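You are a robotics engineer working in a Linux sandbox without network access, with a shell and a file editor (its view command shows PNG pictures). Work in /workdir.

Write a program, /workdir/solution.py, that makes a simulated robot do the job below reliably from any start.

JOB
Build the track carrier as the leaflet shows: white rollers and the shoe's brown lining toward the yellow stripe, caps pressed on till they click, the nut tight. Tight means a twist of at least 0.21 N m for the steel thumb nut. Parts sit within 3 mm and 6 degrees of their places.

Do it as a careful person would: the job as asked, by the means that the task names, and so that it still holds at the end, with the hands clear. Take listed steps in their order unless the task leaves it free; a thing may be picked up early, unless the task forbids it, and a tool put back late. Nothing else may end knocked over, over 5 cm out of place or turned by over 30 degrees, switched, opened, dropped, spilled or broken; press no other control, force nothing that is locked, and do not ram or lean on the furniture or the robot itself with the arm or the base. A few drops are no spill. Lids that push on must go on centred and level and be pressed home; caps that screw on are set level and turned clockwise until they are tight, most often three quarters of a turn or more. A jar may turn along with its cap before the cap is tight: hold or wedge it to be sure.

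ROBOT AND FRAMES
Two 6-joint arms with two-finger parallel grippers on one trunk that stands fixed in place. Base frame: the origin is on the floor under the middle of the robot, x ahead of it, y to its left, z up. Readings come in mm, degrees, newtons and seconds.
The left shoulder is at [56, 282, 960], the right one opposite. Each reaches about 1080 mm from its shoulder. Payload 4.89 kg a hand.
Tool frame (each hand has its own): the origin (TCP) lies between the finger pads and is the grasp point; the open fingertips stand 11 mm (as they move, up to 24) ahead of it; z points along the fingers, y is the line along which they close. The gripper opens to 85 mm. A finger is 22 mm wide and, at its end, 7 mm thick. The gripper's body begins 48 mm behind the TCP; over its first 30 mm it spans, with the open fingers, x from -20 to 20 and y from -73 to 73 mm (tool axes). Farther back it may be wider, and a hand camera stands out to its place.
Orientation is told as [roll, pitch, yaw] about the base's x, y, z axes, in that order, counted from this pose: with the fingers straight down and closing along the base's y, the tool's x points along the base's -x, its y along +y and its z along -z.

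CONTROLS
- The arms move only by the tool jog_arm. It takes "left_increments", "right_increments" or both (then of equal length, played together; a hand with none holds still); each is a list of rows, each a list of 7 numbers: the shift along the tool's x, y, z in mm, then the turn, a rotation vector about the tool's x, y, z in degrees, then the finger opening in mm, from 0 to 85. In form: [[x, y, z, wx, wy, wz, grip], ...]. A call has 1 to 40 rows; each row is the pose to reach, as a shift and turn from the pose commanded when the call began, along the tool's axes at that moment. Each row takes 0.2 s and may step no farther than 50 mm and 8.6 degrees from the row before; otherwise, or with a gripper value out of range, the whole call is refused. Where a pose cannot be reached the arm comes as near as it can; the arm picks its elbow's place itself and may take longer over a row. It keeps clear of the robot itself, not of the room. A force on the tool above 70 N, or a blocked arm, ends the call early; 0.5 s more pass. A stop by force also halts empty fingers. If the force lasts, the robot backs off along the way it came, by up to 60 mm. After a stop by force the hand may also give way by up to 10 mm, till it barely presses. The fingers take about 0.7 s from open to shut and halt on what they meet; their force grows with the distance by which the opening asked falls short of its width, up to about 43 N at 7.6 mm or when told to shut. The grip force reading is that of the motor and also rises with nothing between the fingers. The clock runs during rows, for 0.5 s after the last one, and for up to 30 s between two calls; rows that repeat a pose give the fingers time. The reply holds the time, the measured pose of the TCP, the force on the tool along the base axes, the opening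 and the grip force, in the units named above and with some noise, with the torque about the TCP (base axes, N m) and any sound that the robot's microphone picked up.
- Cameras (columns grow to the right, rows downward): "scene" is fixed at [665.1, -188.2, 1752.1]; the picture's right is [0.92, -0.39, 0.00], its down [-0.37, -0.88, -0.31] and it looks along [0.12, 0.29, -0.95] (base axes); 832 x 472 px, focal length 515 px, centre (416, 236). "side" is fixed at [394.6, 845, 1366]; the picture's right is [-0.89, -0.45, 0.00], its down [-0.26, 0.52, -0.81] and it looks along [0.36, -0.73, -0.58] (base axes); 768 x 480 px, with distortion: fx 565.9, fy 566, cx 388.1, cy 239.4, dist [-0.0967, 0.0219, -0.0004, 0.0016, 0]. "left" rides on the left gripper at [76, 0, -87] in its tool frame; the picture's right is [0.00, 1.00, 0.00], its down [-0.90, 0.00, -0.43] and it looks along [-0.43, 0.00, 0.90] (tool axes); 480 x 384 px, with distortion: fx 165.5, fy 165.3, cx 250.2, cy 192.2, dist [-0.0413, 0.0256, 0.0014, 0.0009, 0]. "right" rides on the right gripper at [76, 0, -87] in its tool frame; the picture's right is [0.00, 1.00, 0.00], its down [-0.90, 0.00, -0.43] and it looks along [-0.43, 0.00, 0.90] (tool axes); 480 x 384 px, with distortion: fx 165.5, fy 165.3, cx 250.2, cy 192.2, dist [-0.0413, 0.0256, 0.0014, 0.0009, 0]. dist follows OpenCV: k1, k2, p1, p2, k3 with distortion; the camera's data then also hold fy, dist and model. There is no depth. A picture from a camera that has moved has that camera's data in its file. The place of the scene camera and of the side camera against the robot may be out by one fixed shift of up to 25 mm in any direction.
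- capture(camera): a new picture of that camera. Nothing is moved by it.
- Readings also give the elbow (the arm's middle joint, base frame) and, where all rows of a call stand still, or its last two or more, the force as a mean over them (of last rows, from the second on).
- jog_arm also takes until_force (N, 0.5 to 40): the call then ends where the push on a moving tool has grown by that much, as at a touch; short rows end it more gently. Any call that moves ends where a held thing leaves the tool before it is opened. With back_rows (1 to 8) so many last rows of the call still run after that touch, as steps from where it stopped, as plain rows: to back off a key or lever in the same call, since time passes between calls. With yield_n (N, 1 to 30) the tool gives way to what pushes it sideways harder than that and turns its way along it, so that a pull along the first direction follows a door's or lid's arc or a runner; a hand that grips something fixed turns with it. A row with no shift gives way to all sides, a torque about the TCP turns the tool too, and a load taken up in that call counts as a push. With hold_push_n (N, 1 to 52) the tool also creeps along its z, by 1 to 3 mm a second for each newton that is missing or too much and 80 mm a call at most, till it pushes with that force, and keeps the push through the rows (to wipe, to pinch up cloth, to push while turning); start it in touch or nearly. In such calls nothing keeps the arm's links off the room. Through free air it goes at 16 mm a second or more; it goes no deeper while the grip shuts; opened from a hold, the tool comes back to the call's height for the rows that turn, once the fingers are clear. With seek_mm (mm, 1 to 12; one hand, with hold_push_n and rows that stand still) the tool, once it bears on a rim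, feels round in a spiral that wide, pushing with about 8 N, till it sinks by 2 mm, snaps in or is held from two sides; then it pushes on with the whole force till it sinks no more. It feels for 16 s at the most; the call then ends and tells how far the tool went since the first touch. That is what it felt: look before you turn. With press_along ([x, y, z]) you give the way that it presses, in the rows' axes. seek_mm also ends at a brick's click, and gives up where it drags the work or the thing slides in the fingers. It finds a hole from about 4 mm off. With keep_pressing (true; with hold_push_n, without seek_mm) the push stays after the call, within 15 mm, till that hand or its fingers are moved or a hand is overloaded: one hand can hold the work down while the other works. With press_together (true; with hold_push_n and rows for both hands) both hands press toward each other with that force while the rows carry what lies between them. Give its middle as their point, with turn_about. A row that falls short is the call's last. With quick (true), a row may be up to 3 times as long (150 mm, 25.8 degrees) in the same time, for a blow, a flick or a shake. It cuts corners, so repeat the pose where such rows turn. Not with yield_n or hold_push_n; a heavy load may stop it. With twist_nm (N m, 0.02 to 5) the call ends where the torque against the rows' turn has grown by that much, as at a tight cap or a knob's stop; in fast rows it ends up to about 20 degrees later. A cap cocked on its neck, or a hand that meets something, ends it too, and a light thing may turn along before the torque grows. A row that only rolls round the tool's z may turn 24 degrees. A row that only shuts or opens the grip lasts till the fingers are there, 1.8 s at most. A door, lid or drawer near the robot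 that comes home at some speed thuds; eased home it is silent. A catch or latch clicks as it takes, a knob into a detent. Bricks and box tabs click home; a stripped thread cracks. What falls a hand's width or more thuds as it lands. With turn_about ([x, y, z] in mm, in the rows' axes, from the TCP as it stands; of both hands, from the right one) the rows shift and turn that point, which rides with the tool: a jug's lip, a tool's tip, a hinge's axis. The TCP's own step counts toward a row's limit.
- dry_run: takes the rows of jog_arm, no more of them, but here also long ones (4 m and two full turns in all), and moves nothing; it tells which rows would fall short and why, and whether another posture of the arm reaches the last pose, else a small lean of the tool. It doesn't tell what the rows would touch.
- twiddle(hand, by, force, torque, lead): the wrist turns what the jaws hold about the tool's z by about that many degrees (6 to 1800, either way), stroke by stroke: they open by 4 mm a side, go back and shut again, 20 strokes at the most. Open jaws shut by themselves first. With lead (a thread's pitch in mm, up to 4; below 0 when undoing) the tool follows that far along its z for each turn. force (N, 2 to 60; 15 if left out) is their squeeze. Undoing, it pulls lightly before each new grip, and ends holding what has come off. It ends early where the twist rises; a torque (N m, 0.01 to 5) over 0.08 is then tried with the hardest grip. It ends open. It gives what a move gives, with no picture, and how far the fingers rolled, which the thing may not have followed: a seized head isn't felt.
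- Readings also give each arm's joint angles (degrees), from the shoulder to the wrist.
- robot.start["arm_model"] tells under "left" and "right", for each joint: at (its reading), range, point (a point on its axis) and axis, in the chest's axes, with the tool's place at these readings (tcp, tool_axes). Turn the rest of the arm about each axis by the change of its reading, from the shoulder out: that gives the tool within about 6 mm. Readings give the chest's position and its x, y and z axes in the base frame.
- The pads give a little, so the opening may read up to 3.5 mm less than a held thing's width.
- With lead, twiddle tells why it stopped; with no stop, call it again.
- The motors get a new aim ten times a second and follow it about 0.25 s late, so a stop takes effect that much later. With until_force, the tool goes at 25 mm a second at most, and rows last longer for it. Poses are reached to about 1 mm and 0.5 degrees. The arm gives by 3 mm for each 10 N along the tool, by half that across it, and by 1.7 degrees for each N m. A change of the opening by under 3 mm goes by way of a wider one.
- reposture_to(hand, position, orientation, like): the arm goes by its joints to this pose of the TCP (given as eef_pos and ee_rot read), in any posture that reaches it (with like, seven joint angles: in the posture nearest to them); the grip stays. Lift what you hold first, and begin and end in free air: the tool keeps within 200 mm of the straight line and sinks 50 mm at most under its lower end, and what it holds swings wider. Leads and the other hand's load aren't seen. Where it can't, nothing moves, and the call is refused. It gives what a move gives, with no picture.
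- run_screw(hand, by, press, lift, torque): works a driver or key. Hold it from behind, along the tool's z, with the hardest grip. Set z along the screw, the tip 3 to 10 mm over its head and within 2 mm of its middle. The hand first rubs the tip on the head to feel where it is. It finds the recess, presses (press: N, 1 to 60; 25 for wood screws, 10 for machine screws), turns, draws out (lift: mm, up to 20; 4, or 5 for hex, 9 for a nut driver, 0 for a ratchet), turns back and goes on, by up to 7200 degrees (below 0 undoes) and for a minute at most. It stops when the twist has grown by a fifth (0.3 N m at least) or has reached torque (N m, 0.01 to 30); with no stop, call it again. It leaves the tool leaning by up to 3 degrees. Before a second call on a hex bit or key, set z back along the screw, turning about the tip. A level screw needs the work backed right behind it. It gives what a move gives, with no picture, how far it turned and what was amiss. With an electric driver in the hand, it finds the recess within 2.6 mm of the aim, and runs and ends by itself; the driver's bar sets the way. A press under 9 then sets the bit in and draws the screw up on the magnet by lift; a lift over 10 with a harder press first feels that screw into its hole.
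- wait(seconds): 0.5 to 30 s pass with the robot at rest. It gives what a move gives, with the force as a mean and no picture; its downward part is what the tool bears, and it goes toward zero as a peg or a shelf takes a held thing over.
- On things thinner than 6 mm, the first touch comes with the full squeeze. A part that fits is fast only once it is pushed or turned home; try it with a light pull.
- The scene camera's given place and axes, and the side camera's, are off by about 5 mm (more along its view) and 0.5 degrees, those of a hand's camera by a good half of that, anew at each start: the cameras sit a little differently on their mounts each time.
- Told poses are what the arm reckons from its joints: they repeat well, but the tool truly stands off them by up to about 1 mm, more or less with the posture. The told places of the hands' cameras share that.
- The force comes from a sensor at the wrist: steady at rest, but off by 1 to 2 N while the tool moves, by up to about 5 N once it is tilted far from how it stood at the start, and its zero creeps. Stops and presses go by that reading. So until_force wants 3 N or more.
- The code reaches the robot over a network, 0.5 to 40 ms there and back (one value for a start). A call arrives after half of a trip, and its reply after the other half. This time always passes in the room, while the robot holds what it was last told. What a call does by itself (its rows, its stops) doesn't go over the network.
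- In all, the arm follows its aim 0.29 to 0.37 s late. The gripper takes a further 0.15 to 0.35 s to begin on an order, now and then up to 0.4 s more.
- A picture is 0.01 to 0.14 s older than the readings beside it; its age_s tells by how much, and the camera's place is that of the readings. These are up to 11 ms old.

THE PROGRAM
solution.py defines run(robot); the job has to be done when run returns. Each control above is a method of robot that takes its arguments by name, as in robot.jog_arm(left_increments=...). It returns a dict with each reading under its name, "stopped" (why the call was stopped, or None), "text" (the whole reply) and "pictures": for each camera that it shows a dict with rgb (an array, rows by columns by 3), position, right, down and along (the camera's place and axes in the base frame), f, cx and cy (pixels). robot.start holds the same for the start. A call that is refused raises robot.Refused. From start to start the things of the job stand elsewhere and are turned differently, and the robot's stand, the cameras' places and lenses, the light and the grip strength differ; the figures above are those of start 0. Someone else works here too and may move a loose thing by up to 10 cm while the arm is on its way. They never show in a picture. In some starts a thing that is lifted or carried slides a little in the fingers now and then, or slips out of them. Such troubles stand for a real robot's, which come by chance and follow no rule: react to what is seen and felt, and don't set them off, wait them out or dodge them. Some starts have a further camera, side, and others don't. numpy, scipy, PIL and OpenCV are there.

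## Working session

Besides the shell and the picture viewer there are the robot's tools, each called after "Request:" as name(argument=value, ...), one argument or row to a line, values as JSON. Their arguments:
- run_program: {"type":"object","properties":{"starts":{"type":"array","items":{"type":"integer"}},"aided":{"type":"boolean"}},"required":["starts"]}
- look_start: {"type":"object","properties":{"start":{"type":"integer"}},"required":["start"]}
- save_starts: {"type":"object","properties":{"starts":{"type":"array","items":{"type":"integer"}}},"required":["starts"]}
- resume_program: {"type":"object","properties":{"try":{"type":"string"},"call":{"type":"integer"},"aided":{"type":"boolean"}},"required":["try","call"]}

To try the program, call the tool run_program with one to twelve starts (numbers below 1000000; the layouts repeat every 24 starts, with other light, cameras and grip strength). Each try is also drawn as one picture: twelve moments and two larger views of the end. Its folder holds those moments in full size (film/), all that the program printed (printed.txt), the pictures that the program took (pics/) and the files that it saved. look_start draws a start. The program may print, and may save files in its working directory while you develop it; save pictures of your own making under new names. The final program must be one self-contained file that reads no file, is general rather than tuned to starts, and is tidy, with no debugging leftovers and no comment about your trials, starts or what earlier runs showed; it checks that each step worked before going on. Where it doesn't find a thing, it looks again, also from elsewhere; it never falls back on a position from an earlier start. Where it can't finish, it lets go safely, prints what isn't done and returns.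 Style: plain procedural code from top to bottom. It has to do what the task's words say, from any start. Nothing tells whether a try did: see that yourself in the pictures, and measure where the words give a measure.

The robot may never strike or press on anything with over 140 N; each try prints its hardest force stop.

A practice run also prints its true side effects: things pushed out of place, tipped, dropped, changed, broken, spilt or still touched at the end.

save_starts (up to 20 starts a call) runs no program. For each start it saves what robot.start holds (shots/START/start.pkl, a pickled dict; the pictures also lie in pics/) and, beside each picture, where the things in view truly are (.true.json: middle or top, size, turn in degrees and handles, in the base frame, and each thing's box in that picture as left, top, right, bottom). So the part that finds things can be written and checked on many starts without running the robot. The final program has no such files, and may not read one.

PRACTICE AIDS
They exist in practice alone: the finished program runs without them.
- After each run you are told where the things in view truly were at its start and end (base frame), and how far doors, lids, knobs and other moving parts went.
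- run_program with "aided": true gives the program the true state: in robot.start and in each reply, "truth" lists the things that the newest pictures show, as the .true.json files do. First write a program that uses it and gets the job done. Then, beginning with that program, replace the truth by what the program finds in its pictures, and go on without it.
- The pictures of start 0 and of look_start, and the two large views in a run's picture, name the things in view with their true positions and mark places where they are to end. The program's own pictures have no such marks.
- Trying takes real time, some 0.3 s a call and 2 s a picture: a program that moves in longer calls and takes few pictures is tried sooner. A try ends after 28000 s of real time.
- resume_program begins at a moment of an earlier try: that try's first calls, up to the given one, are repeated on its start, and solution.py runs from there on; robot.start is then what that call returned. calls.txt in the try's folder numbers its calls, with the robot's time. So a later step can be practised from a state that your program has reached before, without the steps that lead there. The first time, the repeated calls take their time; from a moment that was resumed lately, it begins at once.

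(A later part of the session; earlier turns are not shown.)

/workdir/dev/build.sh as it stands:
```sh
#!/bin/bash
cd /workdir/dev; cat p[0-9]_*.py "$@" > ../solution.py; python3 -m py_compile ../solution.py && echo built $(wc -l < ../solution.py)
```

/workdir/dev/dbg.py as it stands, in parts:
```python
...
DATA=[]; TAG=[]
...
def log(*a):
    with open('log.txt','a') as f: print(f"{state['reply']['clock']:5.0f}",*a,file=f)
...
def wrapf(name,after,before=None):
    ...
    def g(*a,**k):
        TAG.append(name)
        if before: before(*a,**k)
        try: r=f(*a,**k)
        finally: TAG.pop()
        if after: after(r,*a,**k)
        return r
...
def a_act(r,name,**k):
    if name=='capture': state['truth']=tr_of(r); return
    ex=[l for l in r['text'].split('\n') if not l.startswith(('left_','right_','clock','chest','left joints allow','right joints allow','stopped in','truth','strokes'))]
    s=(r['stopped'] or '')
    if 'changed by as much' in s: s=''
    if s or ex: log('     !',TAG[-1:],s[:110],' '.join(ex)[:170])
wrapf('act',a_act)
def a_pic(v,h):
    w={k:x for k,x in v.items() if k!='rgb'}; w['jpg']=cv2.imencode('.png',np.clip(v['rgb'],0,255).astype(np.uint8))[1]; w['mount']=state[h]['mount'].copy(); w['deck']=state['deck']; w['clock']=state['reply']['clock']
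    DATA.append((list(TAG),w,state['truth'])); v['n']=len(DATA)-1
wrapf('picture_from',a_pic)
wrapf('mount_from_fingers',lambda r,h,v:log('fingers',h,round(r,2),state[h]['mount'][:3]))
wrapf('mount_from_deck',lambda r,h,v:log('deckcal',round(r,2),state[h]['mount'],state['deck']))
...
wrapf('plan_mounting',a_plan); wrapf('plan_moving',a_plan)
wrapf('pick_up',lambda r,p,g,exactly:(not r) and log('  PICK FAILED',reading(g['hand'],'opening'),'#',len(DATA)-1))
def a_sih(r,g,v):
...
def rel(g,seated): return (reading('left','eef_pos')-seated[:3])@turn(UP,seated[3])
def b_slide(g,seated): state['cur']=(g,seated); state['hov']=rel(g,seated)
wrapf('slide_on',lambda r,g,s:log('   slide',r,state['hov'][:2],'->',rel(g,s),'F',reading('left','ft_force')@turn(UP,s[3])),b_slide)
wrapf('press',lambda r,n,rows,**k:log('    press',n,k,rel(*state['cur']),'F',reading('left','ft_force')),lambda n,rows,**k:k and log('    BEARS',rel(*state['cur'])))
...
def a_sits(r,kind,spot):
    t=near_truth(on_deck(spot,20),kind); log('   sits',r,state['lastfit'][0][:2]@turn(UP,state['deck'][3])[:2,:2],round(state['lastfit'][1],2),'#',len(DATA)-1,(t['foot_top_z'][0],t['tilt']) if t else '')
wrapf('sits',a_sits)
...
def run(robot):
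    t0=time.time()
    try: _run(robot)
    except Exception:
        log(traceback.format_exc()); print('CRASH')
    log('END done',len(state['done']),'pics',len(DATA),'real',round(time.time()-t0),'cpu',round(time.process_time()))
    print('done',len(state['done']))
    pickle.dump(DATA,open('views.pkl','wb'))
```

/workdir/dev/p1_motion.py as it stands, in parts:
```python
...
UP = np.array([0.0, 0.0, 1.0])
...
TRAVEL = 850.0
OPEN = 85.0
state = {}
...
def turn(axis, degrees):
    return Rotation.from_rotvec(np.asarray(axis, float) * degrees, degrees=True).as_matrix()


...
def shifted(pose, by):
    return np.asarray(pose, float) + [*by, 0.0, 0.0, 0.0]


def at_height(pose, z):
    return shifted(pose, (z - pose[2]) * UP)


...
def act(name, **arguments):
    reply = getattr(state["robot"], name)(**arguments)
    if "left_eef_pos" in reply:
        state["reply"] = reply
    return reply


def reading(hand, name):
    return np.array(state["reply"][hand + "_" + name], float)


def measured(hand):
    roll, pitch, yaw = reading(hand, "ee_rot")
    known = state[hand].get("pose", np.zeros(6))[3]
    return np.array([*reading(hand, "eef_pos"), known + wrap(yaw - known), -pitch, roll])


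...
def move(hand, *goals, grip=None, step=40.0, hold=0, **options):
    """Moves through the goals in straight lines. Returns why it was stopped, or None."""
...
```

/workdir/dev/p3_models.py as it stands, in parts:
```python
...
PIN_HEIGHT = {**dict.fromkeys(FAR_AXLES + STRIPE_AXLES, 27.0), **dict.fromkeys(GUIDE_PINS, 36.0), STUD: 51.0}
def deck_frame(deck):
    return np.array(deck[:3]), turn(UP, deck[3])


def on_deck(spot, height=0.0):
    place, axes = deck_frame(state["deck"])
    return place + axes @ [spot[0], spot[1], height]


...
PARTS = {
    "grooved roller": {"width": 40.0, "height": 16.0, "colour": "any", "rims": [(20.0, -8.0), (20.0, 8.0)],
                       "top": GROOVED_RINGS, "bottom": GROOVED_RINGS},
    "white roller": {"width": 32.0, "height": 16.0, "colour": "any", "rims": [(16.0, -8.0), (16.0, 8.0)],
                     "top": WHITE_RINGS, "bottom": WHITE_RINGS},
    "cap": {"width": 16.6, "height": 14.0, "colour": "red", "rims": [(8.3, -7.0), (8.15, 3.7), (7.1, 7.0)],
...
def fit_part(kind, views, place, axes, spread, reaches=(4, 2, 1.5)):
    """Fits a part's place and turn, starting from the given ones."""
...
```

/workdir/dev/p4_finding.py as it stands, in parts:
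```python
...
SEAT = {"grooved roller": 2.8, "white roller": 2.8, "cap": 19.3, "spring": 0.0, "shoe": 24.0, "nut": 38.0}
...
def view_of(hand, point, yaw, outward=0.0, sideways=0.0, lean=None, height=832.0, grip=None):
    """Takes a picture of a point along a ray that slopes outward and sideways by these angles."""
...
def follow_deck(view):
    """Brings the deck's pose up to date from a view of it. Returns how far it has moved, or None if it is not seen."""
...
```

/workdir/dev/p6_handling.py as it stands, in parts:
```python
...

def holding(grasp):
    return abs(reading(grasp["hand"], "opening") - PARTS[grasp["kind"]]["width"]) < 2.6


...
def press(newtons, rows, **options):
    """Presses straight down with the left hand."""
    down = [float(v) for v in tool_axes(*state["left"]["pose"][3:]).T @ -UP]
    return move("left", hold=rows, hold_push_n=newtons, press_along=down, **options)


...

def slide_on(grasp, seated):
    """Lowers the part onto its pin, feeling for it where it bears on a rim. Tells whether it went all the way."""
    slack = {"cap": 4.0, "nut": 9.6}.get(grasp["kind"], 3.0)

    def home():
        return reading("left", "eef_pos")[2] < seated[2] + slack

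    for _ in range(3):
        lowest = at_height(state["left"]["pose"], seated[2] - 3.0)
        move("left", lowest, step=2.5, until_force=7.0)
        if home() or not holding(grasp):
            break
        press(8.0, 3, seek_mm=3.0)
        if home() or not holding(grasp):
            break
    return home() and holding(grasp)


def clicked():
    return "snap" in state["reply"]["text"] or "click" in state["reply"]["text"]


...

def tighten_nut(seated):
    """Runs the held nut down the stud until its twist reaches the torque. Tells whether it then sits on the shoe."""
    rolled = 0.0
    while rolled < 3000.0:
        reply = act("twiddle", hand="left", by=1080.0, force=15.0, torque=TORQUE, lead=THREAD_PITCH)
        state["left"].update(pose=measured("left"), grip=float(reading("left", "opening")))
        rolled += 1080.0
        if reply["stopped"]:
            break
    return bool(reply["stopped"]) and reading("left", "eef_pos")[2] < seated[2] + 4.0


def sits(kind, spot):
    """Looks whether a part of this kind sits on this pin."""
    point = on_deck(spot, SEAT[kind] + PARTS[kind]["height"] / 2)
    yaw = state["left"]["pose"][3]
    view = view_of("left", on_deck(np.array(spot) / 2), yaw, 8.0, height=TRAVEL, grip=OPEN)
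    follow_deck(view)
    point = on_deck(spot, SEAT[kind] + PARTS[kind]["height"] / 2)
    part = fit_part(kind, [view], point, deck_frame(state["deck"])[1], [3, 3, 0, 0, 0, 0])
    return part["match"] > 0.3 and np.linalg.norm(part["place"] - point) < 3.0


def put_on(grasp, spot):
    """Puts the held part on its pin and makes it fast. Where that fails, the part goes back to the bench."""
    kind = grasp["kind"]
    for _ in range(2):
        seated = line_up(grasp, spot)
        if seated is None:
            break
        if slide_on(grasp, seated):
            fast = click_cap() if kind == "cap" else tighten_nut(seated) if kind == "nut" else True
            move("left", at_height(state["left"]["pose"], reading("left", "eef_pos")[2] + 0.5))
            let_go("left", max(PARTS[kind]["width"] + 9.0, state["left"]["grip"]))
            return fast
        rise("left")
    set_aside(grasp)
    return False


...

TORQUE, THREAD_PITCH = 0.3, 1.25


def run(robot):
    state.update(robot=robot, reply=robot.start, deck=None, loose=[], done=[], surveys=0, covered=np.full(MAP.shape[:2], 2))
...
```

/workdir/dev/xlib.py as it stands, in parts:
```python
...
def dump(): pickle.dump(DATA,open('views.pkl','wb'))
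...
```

```bash
cd /workdir; cat runs/011_start12/log.txt | cut -c1-230
```

```text
   10 fingers left 0.85 [-2.   1.1  2.1]
   18 fingers right 0.9 [-5.1 -0.3  0.9]
   40 SURVEY True [830.7 122.  754.2  92.6] sh0.99 wh0.99 wh0.98 ca0.98 ca0.97 ca0.97 gr0.95 ca0.91 sp0.91 wh0.89 sp0.87 nu0.79 gr0.74 wh0.71 nu0.63 sp0.60 wh0.57 wh0.53 wh0.53 wh0.52 wh0.48 sh0.47 nu0.46 nu0.42 nu0.40 wh0.38 wh0.
   59 deckcal 0.74 [-1.2  1.3  3.3 -0.4  0.1  0.4] [831.1 123.1 754.2  92.2]
   59 STEP grooved roller (-80.0, 34.0)
   68   seen grooved roller [695.3 135.9 748. ] tilt 0 m 0.57 sup 1 # 17 l ('T', array([0.3, 0.9, 0. ]), 0) 
   68   plan mount l [-55.   0.] -> 0 0  off [ 0.   0.  16.8] h 8.0 cost 1
   78    hand [-0.  0. -0.] 0.56 op 39.7 # 21 (array([-0.3, -0. , -0.3]), 0)
   84    hand [-0.2 -0.1 -0. ] 0.57 op 39.7 # 23 (array([-0.9, -0.1,  0.3]), 0)
   84    hoverdeck [-0.   0.8  0.   0.4] 0.47
   88    slide True [0.3 0.1] -> [ 0.  -0.3 -0.2] F [-0.7  0.2  0.6]
   93    sits True [-0.1  0.1] 0.65 # 24 (757.0, 0)
   93 STEP grooved roller (80.0, 34.0)
  101   seen grooved roller [912.  483.9 748. ] tilt 0 m 0.55 sup 1 # 25 l ('T', array([-1. ,  0.9,  0. ]), 0) 
  101   plan mount l [19.3  0. ] -> -12 0  off [ 0.   0.  16.8] h 8.0 cost 0
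  110    hand [-0.5 -0.1  0. ] 0.51 op 40.0 # 29 (array([-0.2, -1.1,  0. ]), 0)
  116    hand [-0.2 -0.  -0. ] 0.55 op 40.0 # 31 (array([-0.5, -0.7,  0.3]), 0)
  116    hoverdeck [-0.   0.3  0.  -0. ] 0.39
  120    slide True [-0.8  0.4] -> [-0.6 -0.4 -0.2] F [-0.7  0.3  0.9]
  126    sits True [0.2 0.3] 0.59 # 32 (757.0, 0)
  126 STEP white roller (-80.0, -34.0)
  133   seen white roller [597.4 130.  748. ] tilt 0 m 0.59 sup 1 # 33 l ('T', array([-0.6,  1. ,  0. ]), 0) 
  133   plan mount l [-45.7   0. ] -> -10 0  off [ 0.   0.  17.5] h 8.0 cost 0
  142    hand [0.4 0.  0. ] 0.51 op 31.6 # 37 (array([-0.4, -0.1, -0.1]), 0)
  148    hand [ 0.1 -0.   0. ] 0.49 op 31.6 # 39 (array([-0.7, -0. ,  0.1]), 0)
  148    hoverdeck [-0.3 -0.   0.   0. ] 0.78
  150     BEARS [ 0.9  1.2 16.7]
  155      ! ['press'] stopped in row 4 (left hand): it sank and bears again, or is held from two sides; the commanded pose is now th the left tool went since the first touch: [-1.6, -0.9, -16.4]
  155     press 8.0 {'seek_mm': 3.0} [-0.7 -0.2  0. ] F [-0.6 -0.4  0.7]
  155    slide True [0.6 0.6] -> [-0.7 -0.2  0. ] F [-0.5 -0.5  0.7]
  161    sits True [ 0. -0.] 0.75 # 40 (757.0, 0)
  161 STEP white roller (80.0, -34.0)
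  168   seen white roller [689.2 468.9 748. ] tilt 0 m 0.49 sup 1 # 41 l ('T', array([-0.8,  0.9,  0. ]), 0) 
  168   plan mount l [-1.3  0. ] -> -12 0  off [ 0.   0.  17.5] h 8.0 cost 0
  177    hand [0.7 0.1 0. ] 0.42 op 32.1 # 45 (array([-0.6, -0.5,  0.5]), 0)
  184    hand [ 0.6 -0.1  0. ] 0.54 op 32.1 # 47 (array([-1. , -0.9,  0.7]), 0)
  184    hoverdeck [-0.6  0.5  0.  -0.2] 0.47
  186     BEARS [-0.3 -0.  16. ]
  189      ! ['press'] stopped in row 4 (left hand): it sank and bears again, or is held from two sides; the commanded pose is now th the left tool went since the first touch: [-0.3, -0.2, -15.2]
  189     press 8.0 {'seek_mm': 3.0} [-0.5 -0.5  0.5] F [-0.3 -0.3  0.8]
  189    slide True [0.3 0.1] -> [-0.5 -0.5  0.5] F [-0.2 -0.4  0.8]
  194    sits True [-0.2 -0.1] 0.73 # 48 (757.0, 0)
  194 STEP cap (-80.0, 34.0)
  202   seen cap [ 828.8 -114.9  755. ] tilt 0 m 0.51 sup 2 # 49 l ('T', array([-1.2,  1.1,  0. ]), 0) 
  202   plan mount l [-20.6  10. ] -> -12 10  off [ 5.5  0.  20.1] h 7.0 cost 3
  210    hand [-0.1 -0.1  0. ] 0.63 op 16.7 # 53 (array([-1.3,  0.1,  0.5]), 0)
  216    hand [ 0.1 -0.  -0. ] 0.63 op 16.7 # 55 (array([-1.6,  0.1,  0.4]), 0)
  216    hoverdeck [1.  0.  0.  0.3] 0.61
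  218     BEARS [-0.  -0.2  5.8]
  236      ! ['press']  the left tool went since the first touch: [2.5, 0.8, -0.1]
  236     press 8.0 {'seek_mm': 3.0} [2.4 1.  1.2] F [-5.9  3.4  8.7]
  236    slide True [0.3 0.6] -> [2.4 1.  1.2] F [-6.5  2.1  8.7]
  238      ! ['press']  heard: snap
  238     press 16.0 {} [2.4 1.  0.1] F [-6.8  4.5 15.8]
  244    deck [2.4 1.3 0.  0.7] 0.73 # 56
  244    sits True [-0.6  0.5] 0.4 # 56 (774.0, 0)
  244 STEP cap (80.0, 34.0)
  253   seen cap [ 622.9 -113.6  747. ] tilt 0 m 0.59 sup 1 # 57 l ('T', array([-0.1,  0.4,  0. ]), 0) 
  253   plan mount l [-39.5   0. ] -> -12 0  off [ 0.   0.  19.2] h 7.0 cost 0
  261   PICK FAILED 27.3 # 60
  268   seen cap [ 622.7 -113.6  747. ] tilt 0 m 0.65 sup 1 # 61 l ('T', array([-0.3,  0.4,  0. ]), 0) 
  268   plan mount l [-39.5   0. ] -> -12 0  off [ 0.   0.  19.2] h 7.0 cost 0
  276    hand [ 0.8 -0.2  0. ] 0.53 op 16.7 # 65 (array([-0.4, -0.1,  0.4]), 0)
  283    hand [1. 0. 0.] 0.51 op 16.7 # 67 (array([-0.5, -1. ,  0.4]), 0)
  283    hoverdeck [-0.   0.3  0.  -0.1] 0.35
  285    slide True [-1.2  0.4] -> [-0.3  0.1  1.9] F [-1.2 -0.1  1.3]
  287      ! ['press']  heard: snap
  287     press 16.0 {} [-0.3 -0.3  0.7] F [-3.1 -0.8 15.7]
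  294    sits True [0.7 0.9] 0.45 # 68 (774.0, 0)
  294 STEP cap (-80.0, -34.0)
  306   seen cap [ 868.2 -139.8  747. ] tilt 0 m 0.7 sup 1 # 69 r ('T', array([-2.8, -0.8,  0. ]), 0) 
  306   plan mount l [-20.9  20. ] -> -10 20  off [ 5.5  0.  20.9] h 7.0 cost 6
  323   PICK FAILED 27.5 # 72
  338   seen cap [ 868.4 -139.9  747. ] tilt 0 m 0.64 sup 1 # 73 r ('T', array([-2.6, -0.9,  0. ]), 0) 
  338   plan mount l [-20.9  20. ] -> -10 20  off [ 5.5  0.  20.9] h 7.0 cost 6
  354    hand [-0.3 -0.2  0.1] 0.59 op 16.7 # 77 (array([-1.3,  0.2,  0.2]), 0)
  360    hand [-0.2 -0.   0.1] 0.55 op 16.7 # 79 (array([-1.1, -0.7, -0.4]), 0)
  360    hoverdeck [-0.1  0.2  0.   0. ] 0.67
  362     BEARS [ 0.2 -0.1  6.3]
  364      ! ['press'] stopped in row 4 (left hand): it sank and bears again, or is held from two sides; the commanded pose is now th the left tool went since the first touch: [-0.8, -0.2, -6.2] heard: snap
  364     press 8.0 {'seek_mm': 3.0} [-0.6 -0.5  0.1] F [-2.1  0.   1.5]
  364    slide True [ 0.8 -0.2] -> [-0.6 -0.5  0.1] F [-2.1 -0.4  1.5]
  370    sits True [-0.1  0.5] 0.84 # 80 (774.0, 0)
  370 STEP cap (80.0, -34.0)
  378   seen cap [819.8 -44.3 747. ] tilt 0 m 0.54 sup 1 # 81 l ('T', array([-1.2,  0.7,  0. ]), 0) 
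  378   plan mount l [-28.8   0. ] -> -12 0  off [ 0.   0.  19.2] h 7.0 cost 0
  386    hand [ 0.3 -0.1 -0. ] 0.59 op 16.7 # 85 (array([-1.3,  0.2,  0.4]), 0)
  391    hand [ 0.4 -0.1 -0. ] 0.57 op 16.7 # 87 (array([-1.3,  0.1,  0.3]), 0)
  391    hoverdeck [-0.4  0.4  0.  -0.1] 0.58
  393     BEARS [-0.3 -0.1  6.9]
  395      ! ['press'] stopped in row 4 (left hand): it sank and bears again, or is held from two sides; the commanded pose is now th the left tool went since the first touch: [-1.0, -0.3, -6.1] heard: snap
  395     press 8.0 {'seek_mm': 3.0} [-1.  -0.2  0.8] F [-1.2 -0.6  0.7]
  395    slide True [-0.1 -0. ] -> [-1.  -0.2  0.8] F [-1.1 -0.8  0.7]
  401    sits True [-0.2  0.5] 0.84 # 88 (774.0, 0)
  401 STEP spring (-35.0, 0.0)
  413   seen spring [ 813.2 -266.1  760. ] tilt 0 m 0.56 sup 2 # 89 r ('T', array([-2.8, -0.1,  0. ]), 0) 
  413   plan MOVE r [-4.5  0. ] -> 10 0 [ 620.  -122.5  740. ] off [ 0.   0.  19.4] h 12.0 cost 4
  445   seen spring [ 623.1 -121.7  752. ] tilt 0 m 0.47 sup 1 # 92 l ('T', array([-0.9,  0.3,  0. ]), 0) 
  445   plan mount l [-40.   0.] -> -68 0  off [ 0.   0.  19.4] h 12.0 cost 1
  454    hand [0.5 0.2 0. ] 0.32 op 15.7 # 96 (array([-1.5,  0.1,  0.2]), 0)
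  459    hand [0.6 0.1 0. ] 0.36 op 15.7 # 98 (array([-2.1,  0.1, -0.2]), 0)
  459    hoverdeck [ 0.1 -0.   0.   0. ] 0.73
  464    slide True [-0.7 -0.8] -> [-0.3 -0.4  0.4] F [ 0.7 -0.9  1.6]
  470    sits True [-0.1  1.2] 0.37 # 99 (754.0, 0)
  470 STEP spring (35.0, 0.0)
  477   seen spring [627.4 207.4 752. ] tilt 0 m 0.47 sup 1 # 100 l ('T', array([-0.6,  0.4,  0. ]), 0) 
  477   plan mount l [-13.8   0. ] -> -51 0  off [ 0.   0.  19.4] h 12.0 cost 1
  486    hand [0.5 0.2 0. ] 0.3 op 15.7 # 104 (array([-0.8, -0.5,  0.2]), 0)
  491    hand [ 0.7  0.2 -0. ] 0.31 op 15.7 # 106 (array([-1.6, -0.1,  0.6]), 0)
  491    hoverdeck [ 0.4  0.5  0.  -0. ] 0.54
  496    slide True [-0.   0.3] -> [-0.7  0.5 -0.3] F [-0.4 -0.5  0.7]
  502    sits True [-0.1  0.4] 0.33 # 107 (754.0, 0)
  502 STEP shoe (0.0, 0.0)
  509   seen shoe [691.7  41.  747. ] tilt 0 m 0.76 sup 2 # 108 l ('T', array([-2.3,  1. ,  0. ]), 0) 
  509   plan mount l [-83.3   0. ] -> -87 0  off [ 0.  -2.  18.5] h 7.0 cost 4
  519    hand [0.2 0.  0. ] 0.78 op 32.1 # 112 (array([-0.9,  2.3,  0.3]), 0)
  524    hand [0.2 0.  0. ] 0.72 op 32.1 # 114 (array([-1. ,  2.3, -0.1]), 0)
  524    hoverdeck [-0.1  0.6  0.  -0.1] 0.68
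  528    slide True [ 0.5 -0.8] -> [0.4 0.1 0.2] F [-0.2 -2.2  6.1]
  534    sits True [-0.6  0. ] 0.84 # 115 (778.0, 0)
  534 STEP nut (0.0, 0.0)
  542   seen nut [ 688.9 -135.9  755. ] tilt 0 m 0.61 sup 2 # 116 l ('T', array([-0.1,  1.1,  0. ]), 0) 
  542   plan mount l [-38.3   0. ] -> -18 0  off [ 0.   0.  19.9] h 7.0 cost 0
  550    hand [-0.4  0.  -0. ] 0.57 op 28.1 # 120 (array([-0.7, -0.3, -0. ]), 0)
  556    hand [-0.2  0.1  0. ] 0.7 op 28.1 # 122 (array([-0.8, -0.2,  0.5]), 0)
  556    hoverdeck [0.4 0.1 0.  0.1] 0.29
  558    slide True [-0.2 -0.5] -> [-0.6 -0.3  7.3] F [-1.4 -0.5  1.1]
  624      ! ['tighten_nut']  fingers rolled: 1050.0
  688      ! ['tighten_nut']  fingers rolled: 890.0
  724      ! ['tighten_nut'] the twist at the wrist rose to the torque asked for fingers rolled: 239.0 stopped: the twist at the wrist rose to the torque asked for
  724    tight True [-0.4 -0.3  3.5]
  729    sits True [-0.4  0.7] 0.55 # 123 (792.0, 0)
  734 END done 12 pics 124 real 946 cpu 41
```

View /workdir/runs/011_start12/film.png

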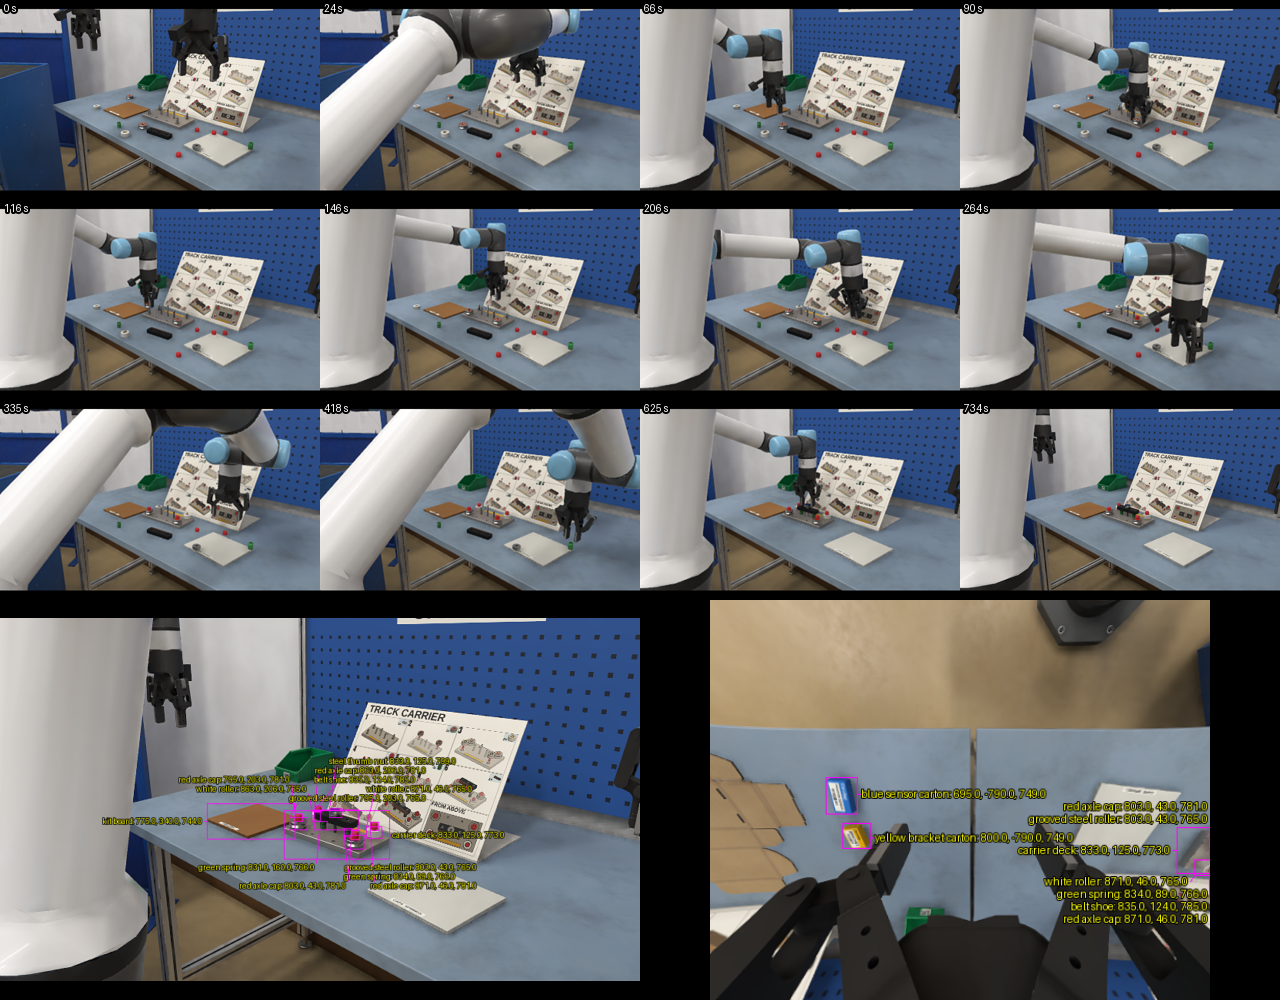

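```bash
cd /workdir/runs/011_start12; ls; awk 'NR>=132 && NR<=146' calls.txt | cut -c1-260
```

```text
calls.txt
film
film.png
log.txt
pics
printed.txt
solution.py
views.pkl
132 192.1 s jog_arm
133 194.5 s jog_arm
134 194.5 s capture
135 198.0 s jog_arm
136 198.1 s capture
137 200.2 s jog_arm
138 200.2 s capture
139 202.4 s jog_arm
140 202.5 s capture
141 205.5 s jog_arm
142 205.5 s capture
143 207.0 s jog_arm
144 208.9 s jog_arm
145 210.4 s jog_arm
146 210.4 s capture
```

```bash
cd /workdir/dev; python - <<'E'
s=open('p6_handling.py').read()
a=s.index('def slide_on('); b=s.index('def clicked():')
s=s[:a]+'''def slide_on(grasp, seated, spot):
    """Lowers the part onto its pin, feeling for it where it bears on a rim. Tells whether it went all the way."""
    kind = grasp["kind"]

    def above_seat():
        return reading("left", "eef_pos")[2] - seated[2]

    def settled():
        return above_seat() < SLACK[kind] or not holding(grasp)

    move("left", shifted(seated, (PIN_HEIGHT[spot] - SEAT[kind] + 2.0) * UP), step=3.0)
    move("left", shifted(state["left"]["pose"], (seated[:3] - reading("left", "eef_pos")) * [1, 1, 0]))
    for _ in range(3):
        move("left", at_height(state["left"]["pose"], seated[2] - 3.0), step=2.5, until_force=7.0)
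        if settled():
            break
        stuck_at = above_seat()
        press(8.0, 4)
        if above_seat() > stuck_at - 2.0:
            press(8.0, 3, seek_mm=3.0)
        if settled():
            break
    return settled() and holding(grasp)


'''+s[b:]
s=s.replace('''def holding(grasp):''','''SLACK = {"grooved roller": 3.0, "white roller": 3.0, "cap": 4.0, "spring": 3.0, "shoe": 3.0, "nut": 9.6}
TORQUE, TIGHT, THREAD_PITCH = 0.3, 0.23, 1.25


def holding(grasp):''',1)
s=s.replace('''TORQUE, THREAD_PITCH = 0.3, 1.25


def run''','def run')
s=s.replace("if slide_on(grasp, seated):","if slide_on(grasp, seated, spot):")
a=s.index('def tighten_nut('); b=s.index('def sits(')
s=s[:a]+'''def twist_borne():
    """Turns the nut on with the hardest grip. Returns the twist that it then bears, in N m."""
    move("left", grip=0.0)
    before = reading("left", "wrist_torque")[2]
    move("left", state["left"]["pose"] + [0, 0, 0, -2.0, 0, 0], hold=2)
    for _ in range(12):
        twist = reading("left", "wrist_torque")[2] - before
        if twist > TIGHT:
            break
        move("left", state["left"]["pose"] + [0, 0, 0, -2.0, 0, 0], hold=2)
    return twist


def tighten_nut(seated):
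    """Runs the held nut down the stud until its twist reaches the torque. Tells whether it then sits on the shoe."""
    for _ in range(4):
        reply = act("twiddle", hand="left", by=1080.0, force=15.0, torque=TORQUE, lead=THREAD_PITCH)
        state["left"].update(pose=measured("left"), grip=float(reading("left", "opening")))
        if reply["stopped"]:
            break
    return twist_borne() > TIGHT


'''+s[b:]
a=s.index('def sits('); b=s.index('def put_on(')
s=s[:a]+'''def sits(kind, spot):
    """Looks whether a part of this kind sits on this pin, all the way down."""
    view = view_of("left", on_deck(np.array(spot) * 0.75), state["left"]["pose"][3], 28.0, height=TRAVEL, grip=OPEN)
    follow_deck(view)
    point = on_deck(spot, SEAT[kind] + PARTS[kind]["height"] / 2)
    part = fit_part(kind, [view], point, deck_frame(state["deck"])[1], [0.1, 0.1, 4, 0, 0, 0])
    return part["match"] > 0.25 and np.linalg.norm(part["place"] - point) < 3.0


'''+s[b:]
open('p6_handling.py','w').write(s)

s=open('dbg.py').read()
s=s.replace("def b_slide(g,seated):","def b_slide(g,seated,spot):").replace("lambda r,g,s:log('   slide'","lambda r,g,s,sp:log('   slide'")
s=s.replace("state['lastfit'][0][:2]@turn(UP,state['deck'][3])[:2,:2]","state['lastfit'][0][:3]@turn(UP,state['deck'][3])")
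s=s.replace("wrapf('act',a_act)","""wrapf('act',a_act)
CALLS=[]
def a_move(r,h,*g,**k):
    R=state['reply']; CALLS.append(dict(t=R['clock'],tag=list(TAG),h=h,goal=np.array(g[-1]) if g else None,cmd=state[h]['pose'].copy(),meas=measured(h),op=float(R[h+'_opening']),grip=state[h]['grip'],F=reading(h,'ft_force'),T=reading(h,'wrist_torque'),r=r,k=k,text=R['text'][-300:]))
wrapf('move',a_move)
wrapf('twist_borne',lambda r:log('   twist',[round(float(c['T'][2]),3) for c in CALLS if 'twist_borne' in c['tag']]))""")
s=s.replace("pickle.dump(DATA,open('views.pkl','wb'))","pickle.dump(DATA,open('views.pkl','wb')); pickle.dump(CALLS,open('calls.pkl','wb'))")
s=s.replace("reading(g['hand'],'opening'),'#',len(DATA)-1))","[(round(c['op'],1),round(c['meas'][2]-c['goal'][2],1) if c['goal'] is not None else '',bool(c['r'])) for c in CALLS[-4:]],'#',len(DATA)-1))")
s=s.replace("if name=='capture'","if name=='capture'").replace("if 'changed by as much' in s: s=''","if 'changed by as much' in s or 'it sank and' in s: s=''")
open('dbg.py','w').write(s)
E
./build.sh dbg.py
```

```text
built 1388
```

Request:
run_program(
  starts=[0,1,3,4,6,19],
  aided=true,
)

```text
start 0: the program ran to its end; ended at 787 s after 535 calls; force stops 0; side effects: none; picture: runs/012_start0/film.png
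truly, at the start (base frame, mm): carrier deck middle [920.0, 197.0, 773.0], turned -2.0 degrees; grooved steel roller middle [827.0, 336.0, 756.0], turned 136.0 degrees; grooved steel roller middle [849.0, 547.0, 748.0], turned 12.0 degrees; white roller middle [715.0, 222.0, 748.0], turned -30.0 degrees; white roller middle [1019.0, 304.0, 748.0], turned 96.0 degrees; green spring middle [834.0, 74.0, 752.0], turned 25.0 degrees; green spring middle [721.0, -132.0, 752.0], turned 70.0 degrees; belt shoe middle [954.0, 52.0, 747.0], turned 106.0 degrees; red axle cap middle [661.0, 15.0, 747.0], turned -152.0 degrees; red axle cap middle [681.0, -133.0, 747.0], turned 89.0 degrees; red axle cap middle [740.0, 149.0, 747.0], turned 9.0 degrees; red axle cap middle [783.0, -248.0, 747.0], turned 142.0 degrees; steel thumb nut middle [753.0, 42.0, 747.0], turned -35.0 degrees; kit board middle [804.0, 402.0, 744.0], turned -89.0 degrees
truly, at the end (base frame, mm): carrier deck middle [921.0, 197.0, 773.0], turned -2.0 degrees; grooved steel roller middle [1003.0, 228.0, 765.0], turned 129.0 degrees; grooved steel roller middle [843.0, 233.0, 765.0], turned -11.0 degrees; white roller middle [1001.0, 160.0, 765.0], turned -57.0 degrees; white roller middle [841.0, 165.0, 765.0], turned 110.0 degrees; green spring middle [886.0, 198.0, 766.0], turned 33.0 degrees; green spring middle [669.0, 339.0, 752.0], turned 104.0 degrees; belt shoe middle [954.0, 52.0, 747.0], turned 106.0 degrees; red axle cap middle [1002.0, 228.0, 781.0], turned -132.0 degrees; red axle cap middle [1000.0, 160.0, 781.0], turned 114.0 degrees; red axle cap middle [840.0, 165.0, 781.0], turned 0.0 degrees; red axle cap middle [843.0, 233.0, 781.0], turned 172.0 degrees; steel thumb nut middle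 [753.0, 42.0, 747.0], turned -35.0 degrees; kit board middle [804.0, 402.0, 744.0], turned -89.0 degrees; blue sensor carton middle [745.0, -740.0, 749.0], turned -6.0 degrees; yellow bracket carton middle [850.0, -740.0, 749.0], turned 7.0 degrees
Not done: spring at (-35.0, 0.0)
Not done: spring at (35.0, 0.0)
Not done: shoe at (0.0, 0.0)
Not done: nut at (0.0, 0.0)
done 8

start 1: the program ran to its end; ended at 758 s after 522 calls; force stops 0; side effects: none; picture: runs/012_start1/film.png
truly, at the start (base frame, mm): carrier deck middle [885.0, 194.0, 773.0], turned -162.0 degrees; grooved steel roller middle [671.0, 245.0, 748.0], turned 53.0 degrees; grooved steel roller middle [896.0, 325.0, 748.0], turned 12.0 degrees; white roller middle [933.0, 524.0, 748.0], turned -32.0 degrees; white roller middle [616.0, 387.0, 748.0], turned -164.0 degrees; green spring middle [850.0, -58.0, 760.0], turned -49.0 degrees; green spring middle [739.0, 218.0, 752.0], turned -5.0 degrees; belt shoe middle [652.0, 65.0, 747.0], turned -41.0 degrees; red axle cap middle [852.0, -215.0, 747.0], turned -118.0 degrees; red axle cap middle [679.0, -28.0, 747.0], turned 108.0 degrees; red axle cap middle [907.0, -155.0, 747.0], turned 83.0 degrees; red axle cap middle [745.0, -195.0, 747.0], turned -160.0 degrees; steel thumb nut middle [945.0, 50.0, 752.0], turned -99.0 degrees; kit board middle [859.0, 3.0, 744.0], turned -89.0 degrees; kit board middle [775.0, 390.0, 744.0], turned -90.0 degrees
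truly, at the end (base frame, mm): carrier deck middle [887.0, 193.0, 773.0], turned -161.0 degrees; grooved steel roller middle [822.0, 136.0, 765.0], turned 107.0 degrees; grooved steel roller middle [974.0, 187.0, 765.0], turned 27.0 degrees; white roller middle [952.0, 251.0, 765.0], turned -26.0 degrees; white roller middle [800.0, 200.0, 765.0], turned -146.0 degrees; green spring middle [850.0, -58.0, 760.0], turned -49.0 degrees; green spring middle [921.0, 204.0, 766.0], turned -4.0 degrees; belt shoe middle [652.0, 65.0, 747.0], turned -41.0 degrees; red axle cap middle [952.0, 251.0, 781.0], turned -79.0 degrees; red axle cap middle [973.0, 187.0, 781.0], turned 128.0 degrees; red axle cap middle [822.0, 136.0, 781.0], turned 148.0 degrees; red axle cap middle [800.0, 200.0, 781.0], turned -134.0 degrees; steel thumb nut middle [945.0, 50.0, 752.0], turned -99.0 degrees; kit board middle [775.0, 390.0, 744.0], turned -90.0 degrees; blue sensor carton middle [695.0, -740.0, 749.0], turned -6.0 degrees; yellow bracket carton middle [800.0, -740.0, 749.0], turned 7.0 degrees
Not done: spring at (35.0, 0.0)
Not done: shoe at (0.0, 0.0)
Not done: nut at (0.0, 0.0)
done 9

start 3: the program ran to its end; ended at 748 s after 418 calls; force stops 0; side effects: none; picture: runs/012_start3/film.png
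truly, at the start (base frame, mm): carrier deck middle [902.0, 162.0, 773.0], turned -118.0 degrees; grooved steel roller middle [965.0, 346.0, 753.0], turned 154.0 degrees; grooved steel roller middle [694.0, 195.0, 748.0], turned 91.0 degrees; white roller middle [831.0, 504.0, 753.0], turned 155.0 degrees; white roller middle [735.0, 514.0, 748.0], turned 53.0 degrees; green spring middle [685.0, 80.0, 752.0], turned 63.0 degrees; green spring middle [759.0, 172.0, 752.0], turned 128.0 degrees; belt shoe middle [686.0, 354.0, 747.0], turned -136.0 degrees; red axle cap middle [772.0, -161.0, 755.0], turned -14.0 degrees; red axle cap middle [674.0, -13.0, 747.0], turned -179.0 degrees; red axle cap middle [932.0, -218.0, 747.0], turned 160.0 degrees; red axle cap middle [965.0, -30.0, 747.0], turned 173.0 degrees; steel thumb nut middle [652.0, -170.0, 747.0], turned 116.0 degrees; kit board middle [825.0, -110.0, 744.0], turned -90.0 degrees
truly, at the end (base frame, mm): carrier deck middle [902.0, 163.0, 773.0], turned -119.0 degrees; grooved steel roller middle [894.0, 76.0, 765.0], turned 141.0 degrees; grooved steel roller middle [971.0, 217.0, 765.0], turned 131.0 degrees; white roller middle [911.0, 249.0, 765.0], turned 72.0 degrees; white roller middle [835.0, 109.0, 765.0], turned 33.0 degrees; green spring middle [920.0, 194.0, 766.0], turned 108.0 degrees; green spring middle [886.0, 131.0, 766.0], turned 161.0 degrees; belt shoe middle [900.0, 163.0, 785.0], turned -118.0 degrees; red axle cap middle [834.0, 109.0, 781.0], turned -30.0 degrees; red axle cap middle [911.0, 249.0, 781.0], turned -156.0 degrees; red axle cap middle [970.0, 217.0, 781.0], turned -164.0 degrees; red axle cap middle [894.0, 76.0, 781.0], turned -173.0 degrees; steel thumb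 nut middle [902.0, 163.0, 799.0], turned 101.0 degrees; kit board middle [881.0, 406.0, 744.0], turned -97.0 degrees; blue sensor carton middle [745.0, -740.0, 749.0], turned -6.0 degrees; yellow bracket carton middle [850.0, -740.0, 749.0], turned 7.0 degrees
done 12

start 4: the program ran to its end; ended at 1267 s after 699 calls; force stops 0; side effects: none; picture: runs/012_start4/film.png
truly, at the start (base frame, mm): carrier deck middle [767.0, 99.0, 773.0], turned -83.0 degrees; grooved steel roller middle [652.0, 185.0, 748.0], turned -118.0 degrees; grooved steel roller middle [912.0, 191.0, 748.0], turned -29.0 degrees; white roller middle [732.0, 408.0, 756.0], turned -47.0 degrees; white roller middle [912.0, 463.0, 748.0], turned 23.0 degrees; green spring middle [665.0, -312.0, 752.0], turned 51.0 degrees; green spring middle [891.0, -37.0, 752.0], turned 89.0 degrees; belt shoe middle [625.0, 7.0, 747.0], turned 153.0 degrees; red axle cap middle [865.0, -131.0, 748.0], turned 90.0 degrees; red axle cap middle [666.0, -67.0, 747.0], turned 180.0 degrees; red axle cap middle [850.0, -77.0, 755.0], turned 51.0 degrees; red axle cap middle [907.0, -118.0, 747.0], turned 66.0 degrees; steel thumb nut middle [920.0, -207.0, 747.0], turned -67.0 degrees; kit board middle [748.0, 336.0, 744.0], turned -71.0 degrees; kit board middle [772.0, -154.0, 744.0], turned -89.0 degrees
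truly, at the end (base frame, mm): carrier deck middle [769.0, 84.0, 773.0], turned -82.0 degrees; grooved steel roller middle [814.0, 10.0, 765.0], turned -122.0 degrees; grooved steel roller middle [791.0, 168.0, 765.0], turned -15.0 degrees; white roller middle [747.0, 0.0, 765.0], turned -81.0 degrees; white roller middle [724.0, 158.0, 765.0], turned 10.0 degrees; green spring middle [622.0, 227.0, 752.0], turned 62.0 degrees; green spring middle [764.0, 120.0, 766.0], turned 51.0 degrees; belt shoe middle [625.0, 7.0, 747.0], turned 153.0 degrees; red axle cap middle [814.0, 10.0, 781.0], turned -171.0 degrees; red axle cap middle [747.0, 0.0, 781.0], turned -170.0 degrees; red axle cap middle [791.0, 168.0, 781.0], turned 73.0 degrees; red axle cap middle [724.0, 159.0, 781.0], turned 78.0 degrees; steel thumb nut middle [920.0, -207.0, 747.0], turned -67.0 degrees; kit board middle [748.0, 336.0, 744.0], turned -71.0 degrees; blue sensor carton middle [695.0, -790.0, 749.0], turned -6.0 degrees; yellow bracket carton middle [800.0, -790.0, 749.0], turned 7.0 degrees
Not done: spring at (-35.0, 0.0)
Not done: spring at (35.0, 0.0)
Not done: shoe at (0.0, 0.0)
Not done: nut at (0.0, 0.0)
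done 8

start 6: the program ran to its end; ended at 1600 s after 753 calls; force stops 0; side effects: none; picture: runs/012_start6/film.png
truly, at the start (base frame, mm): carrier deck middle [794.0, 109.0, 773.0], turned -90.0 degrees; grooved steel roller middle [662.0, 323.0, 748.0], turned -109.0 degrees; grooved steel roller middle [757.0, 257.0, 748.0], turned 110.0 degrees; white roller middle [816.0, 546.0, 748.0], turned 151.0 degrees; white roller middle [627.0, 212.0, 748.0], turned 34.0 degrees; green spring middle [661.0, -138.0, 752.0], turned 124.0 degrees; green spring middle [815.0, 267.0, 752.0], turned 100.0 degrees; belt shoe middle [898.0, 247.0, 747.0], turned -101.0 degrees; red axle cap middle [648.0, 142.0, 747.0], turned -129.0 degrees; red axle cap middle [911.0, 30.0, 747.0], turned 141.0 degrees; red axle cap middle [851.0, -239.0, 747.0], turned -117.0 degrees; red axle cap middle [801.0, -276.0, 747.0], turned 159.0 degrees; steel thumb nut middle [700.0, -259.0, 747.0], turned -175.0 degrees; kit board middle [775.0, 390.0, 744.0], turned -90.0 degrees; kit board middle [801.0, -131.0, 744.0], turned -87.0 degrees
truly, at the end (base frame, mm): carrier deck middle [805.0, 64.0, 773.0], turned -84.0 degrees; grooved steel roller middle [847.0, -12.0, 765.0], turned -135.0 degrees; grooved steel roller middle [832.0, 147.0, 765.0], turned 140.0 degrees; white roller middle [764.0, 140.0, 765.0], turned 123.0 degrees; white roller middle [780.0, -19.0, 765.0], turned 39.0 degrees; green spring middle [802.0, 100.0, 766.0], turned 106.0 degrees; green spring middle [614.0, 666.0, 752.0], turned 136.0 degrees; belt shoe middle [898.0, 247.0, 747.0], turned -101.0 degrees; red axle cap middle [764.0, 140.0, 781.0], turned -116.0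 degrees; red axle cap middle [779.0, -19.0, 781.0], turned 165.0 degrees; red axle cap middle [847.0, -12.0, 781.0], turned 75.0 degrees; red axle cap middle [831.0, 147.0, 781.0], turned -165.0 degrees; steel thumb nut middle [700.0, -259.0, 747.0], turned -175.0 degrees; kit board middle [775.0, 390.0, 744.0], turned -90.0 degrees; blue sensor carton middle [695.0, -740.0, 749.0], turned -6.0 degrees; yellow bracket carton middle [800.0, -740.0, 749.0], turned 7.0 degrees
Not done: spring at (-35.0, 0.0)
Not done: spring at (35.0, 0.0)
Not done: shoe at (0.0, 0.0)
Not done: nut at (0.0, 0.0)
done 8

start 19: the program ran to its end; ended at 514 s after 393 calls; force stops 0; side effects: none; picture: runs/012_start19/film.png
truly, at the start (base frame, mm): carrier deck middle [888.0, 80.0, 773.0], turned 32.0 degrees; grooved steel roller middle [809.0, 338.0, 756.0], turned 180.0 degrees; grooved steel roller middle [939.0, 387.0, 748.0], turned -32.0 degrees; white roller middle [875.0, 433.0, 748.0], turned 173.0 degrees; white roller middle [910.0, 272.0, 748.0], turned -177.0 degrees; green spring middle [940.0, -215.0, 748.0], turned -92.0 degrees; green spring middle [887.0, -206.0, 760.0], turned 89.0 degrees; belt shoe middle [690.0, 170.0, 747.0], turned 27.0 degrees; red axle cap middle [996.0, -212.0, 747.0], turned 36.0 degrees; red axle cap middle [642.0, -88.0, 747.0], turned -1.0 degrees; red axle cap middle [724.0, -3.0, 747.0], turned -96.0 degrees; red axle cap middle [980.0, -80.0, 747.0], turned 148.0 degrees; steel thumb nut middle [792.0, -69.0, 755.0], turned -156.0 degrees; kit board middle [746.0, 324.0, 744.0], turned -91.0 degrees
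truly, at the end (base frame, mm): 
Not done: grooved roller at (-80.0, 34.0)
Not done: grooved roller at (80.0, 34.0)
Not done: white roller at (-80.0, -34.0)
Not done: white roller at (80.0, -34.0)
Not done: cap at (-80.0, 34.0)
Not done: cap at (80.0, 34.0)
Not done: cap at (-80.0, -34.0)
Not done: cap at (80.0, -34.0)
Not done: spring at (-35.0, 0.0)
Not done: spring at (35.0, 0.0)
Not done: shoe at (0.0, 0.0)
Not done: nut at (0.0, 0.0)
done 0
```

```bash
cd /workdir/runs; for s in 0 1 3 4 6 19; do tail -1 012_start$s/log.txt; done; cat 012_start3/log.txt | cut -c1-200 | grep -v "hand \|hoverdeck\|plan mount\|seen" 
```

```text
  787 END done 8 pics 160 real 906 cpu 67
  758 END done 9 pics 183 real 880 cpu 53
  748 END done 12 pics 125 real 963 cpu 42
 1267 END done 8 pics 192 real 2253 cpu 60
 1600 END done 8 pics 191 real 3041 cpu 62
  514 END done 0 pics 151 real 621 cpu 38
   10 fingers left 0.7 [-1.   0.4  0.8]
   18 fingers right 0.91 [-0.7 -0.2  1.3]
   40 SURVEY True [ 903.   161.1  754.2 -118.7] sh1.00 nu1.00 ca0.98 ca0.98 wh0.96 sp0.95 ca0.95 sp0.91 ca0.89 wh0.86 gr0.74 sh0.70 sh0.64 nu0.54 gr0.49 nu0.41 wh0.37 wh0.37 wh0.37 wh0.36 wh0.36 wh0.3
   58 deckcal 0.75 [-1.   0.3  1.6 -0.  -0.1 -0.3] [ 902.9  160.8  754.2 -118.5]
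   58 STEP grooved roller (-80.0, 34.0)
   87    slide True [-0.2  0.6] -> [-0.  -0.3  0.7] F [ 0.4 -0.4 -0.2]
   92    sits True [0.  0.  0.6] 0.48 # 24 (757.0, 0)
   92 STEP grooved roller (80.0, 34.0)
   99   plan MOVE l [ 6.3 16. ] -> -10 32 [797.5 240.  740. ] off [ 5.   0.  19.7] h 8.0 cost 13
  142    slide True [-0.6 -0.5] -> [-0.3 -0.2 -0.3] F [-2.   0.1  4.1]
  147    sits True [-0.   0.  -0.2] 0.53 # 35 (757.0, 0)
  147 STEP white roller (-80.0, -34.0)
  154   plan MOVE l [ 86.2 -16. ] -> 16 2 [802.5 570.  740. ] off [-5.   0.  21.6] h 8.0 cost 4
  200    slide True [-0.3  0.1] -> [-0.1 -0.3  0.1] F [-1.7  0.3  6. ]
  206    sits True [ 0.1  0.  -0.1] 0.53 # 46 (757.0, 0)
  206 STEP white roller (80.0, -34.0)
  235    slide True [-1.4 -0.4] -> [-0.  -0.   0.7] F [-0.2 -0.3  0.1]
  240    sits True [-0.   0.   0.4] 0.59 # 54 (757.0, 0)
  240 STEP cap (-80.0, 34.0)
  253   plan MOVE r [-1.5  0. ] -> 18 0 [730.  25. 740.] off [ 0.   0.  19.2] h 7.0 cost 5
  302      ! ['move']  heard: snap
  302    slide True [-0.2 -1.6] -> [-0.4  0.   0.3] F [-1.2 -0.2 -1.1]
  307    sits True [ 0.   0.  -0.5] 0.33 # 65 (774.0, 0)
  307 STEP cap (80.0, 34.0)
  320   plan MOVE r [-2.5 24. ] -> 22 24 [747.5 105.  740. ] off [ 5.5  0.  21.2] h 7.0 cost 7
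  367    slide True [0.7 0.8] -> [-0.  -0.1  0.8] F [-0.1 -0.8  1.7]
  369      ! ['move']  heard: snap
  369     press 16.0 {} [-0.3 -0.5 -0.2] F [-3.5  0.4 15.4]
  375    sits True [ 0.  -0.  -0.6] 0.34 # 76 (774.0, 0)
  375 STEP cap (-80.0, -34.0)
  401    slide True [-0.4  0.6] -> [-0.4 -0.1  1.5] F [-0.8 -0.7  0.7]
  403      ! ['move']  heard: snap
  403     press 16.0 {} [-0.5 -0.3  0.5] F [-5.1 -0.9 15.7]
  409    sits True [-0.  -0.  -0.6] 0.74 # 84 (774.0, 0)
  409 STEP cap (80.0, -34.0)
  435      ! ['move']  heard: snap
  435    slide True [-0.8 -0.2] -> [-0.2 -0.   2.1] F [ 0.1  0.1 -8.6]
  441    sits True [-0.  -0.  -0.1] 0.58 # 92 (774.0, 0)
  441 STEP spring (-35.0, 0.0)
  468    slide True [-0.6 -0.6] -> [0.1 0.4 0.7] F [-0.7 -0.1 -0.8]
  473    sits True [-0.  -0.  -1.9] 0.28 # 100 (754.0, 0)
  473 STEP spring (35.0, 0.0)
  498     press 8.0 {} [-0.7 -0.6 16.9] F [-1.2 -0.4 -1.3]
  500    slide True [-0.3 -0. ] -> [-0.7 -0.6  0.4] F [-2.4  0.5  4.2]
  505    sits True [-0.  -0.  -0.2] 0.31 # 108 (754.0, 0)
  505 STEP shoe (0.0, 0.0)
  533    slide True [0.4 0.2] -> [-0.  -0.2  0.5] F [-0.8  0.4  4.7]
  538    sits True [-0.1  0.  -0.5] 0.79 # 116 (778.0, 0)
  538 STEP nut (0.0, 0.0)
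  565    slide True [ 0.3 -0. ] -> [ 0.6 -0.   8. ] F [-0.9 -0.6  0.1]
  631      ! ['tighten_nut']  fingers rolled: 1050.0
  696      ! ['tighten_nut']  fingers rolled: 900.0
  732      ! ['tighten_nut'] the twist at the wrist rose to the torque asked for fingers rolled: 228.0 stopped: the twist at the wrist rose to the torque asked for
  738    twist [0.07, 0.3, 0.28, 0.26, 0.31]
  738    tight True [-1.2  1.1  2.1]
  743    sits True [ 0.  -0.  -0.6] 0.45 # 124 (792.0, 0)
  748 END done 12 pics 125 real 963 cpu 42
```

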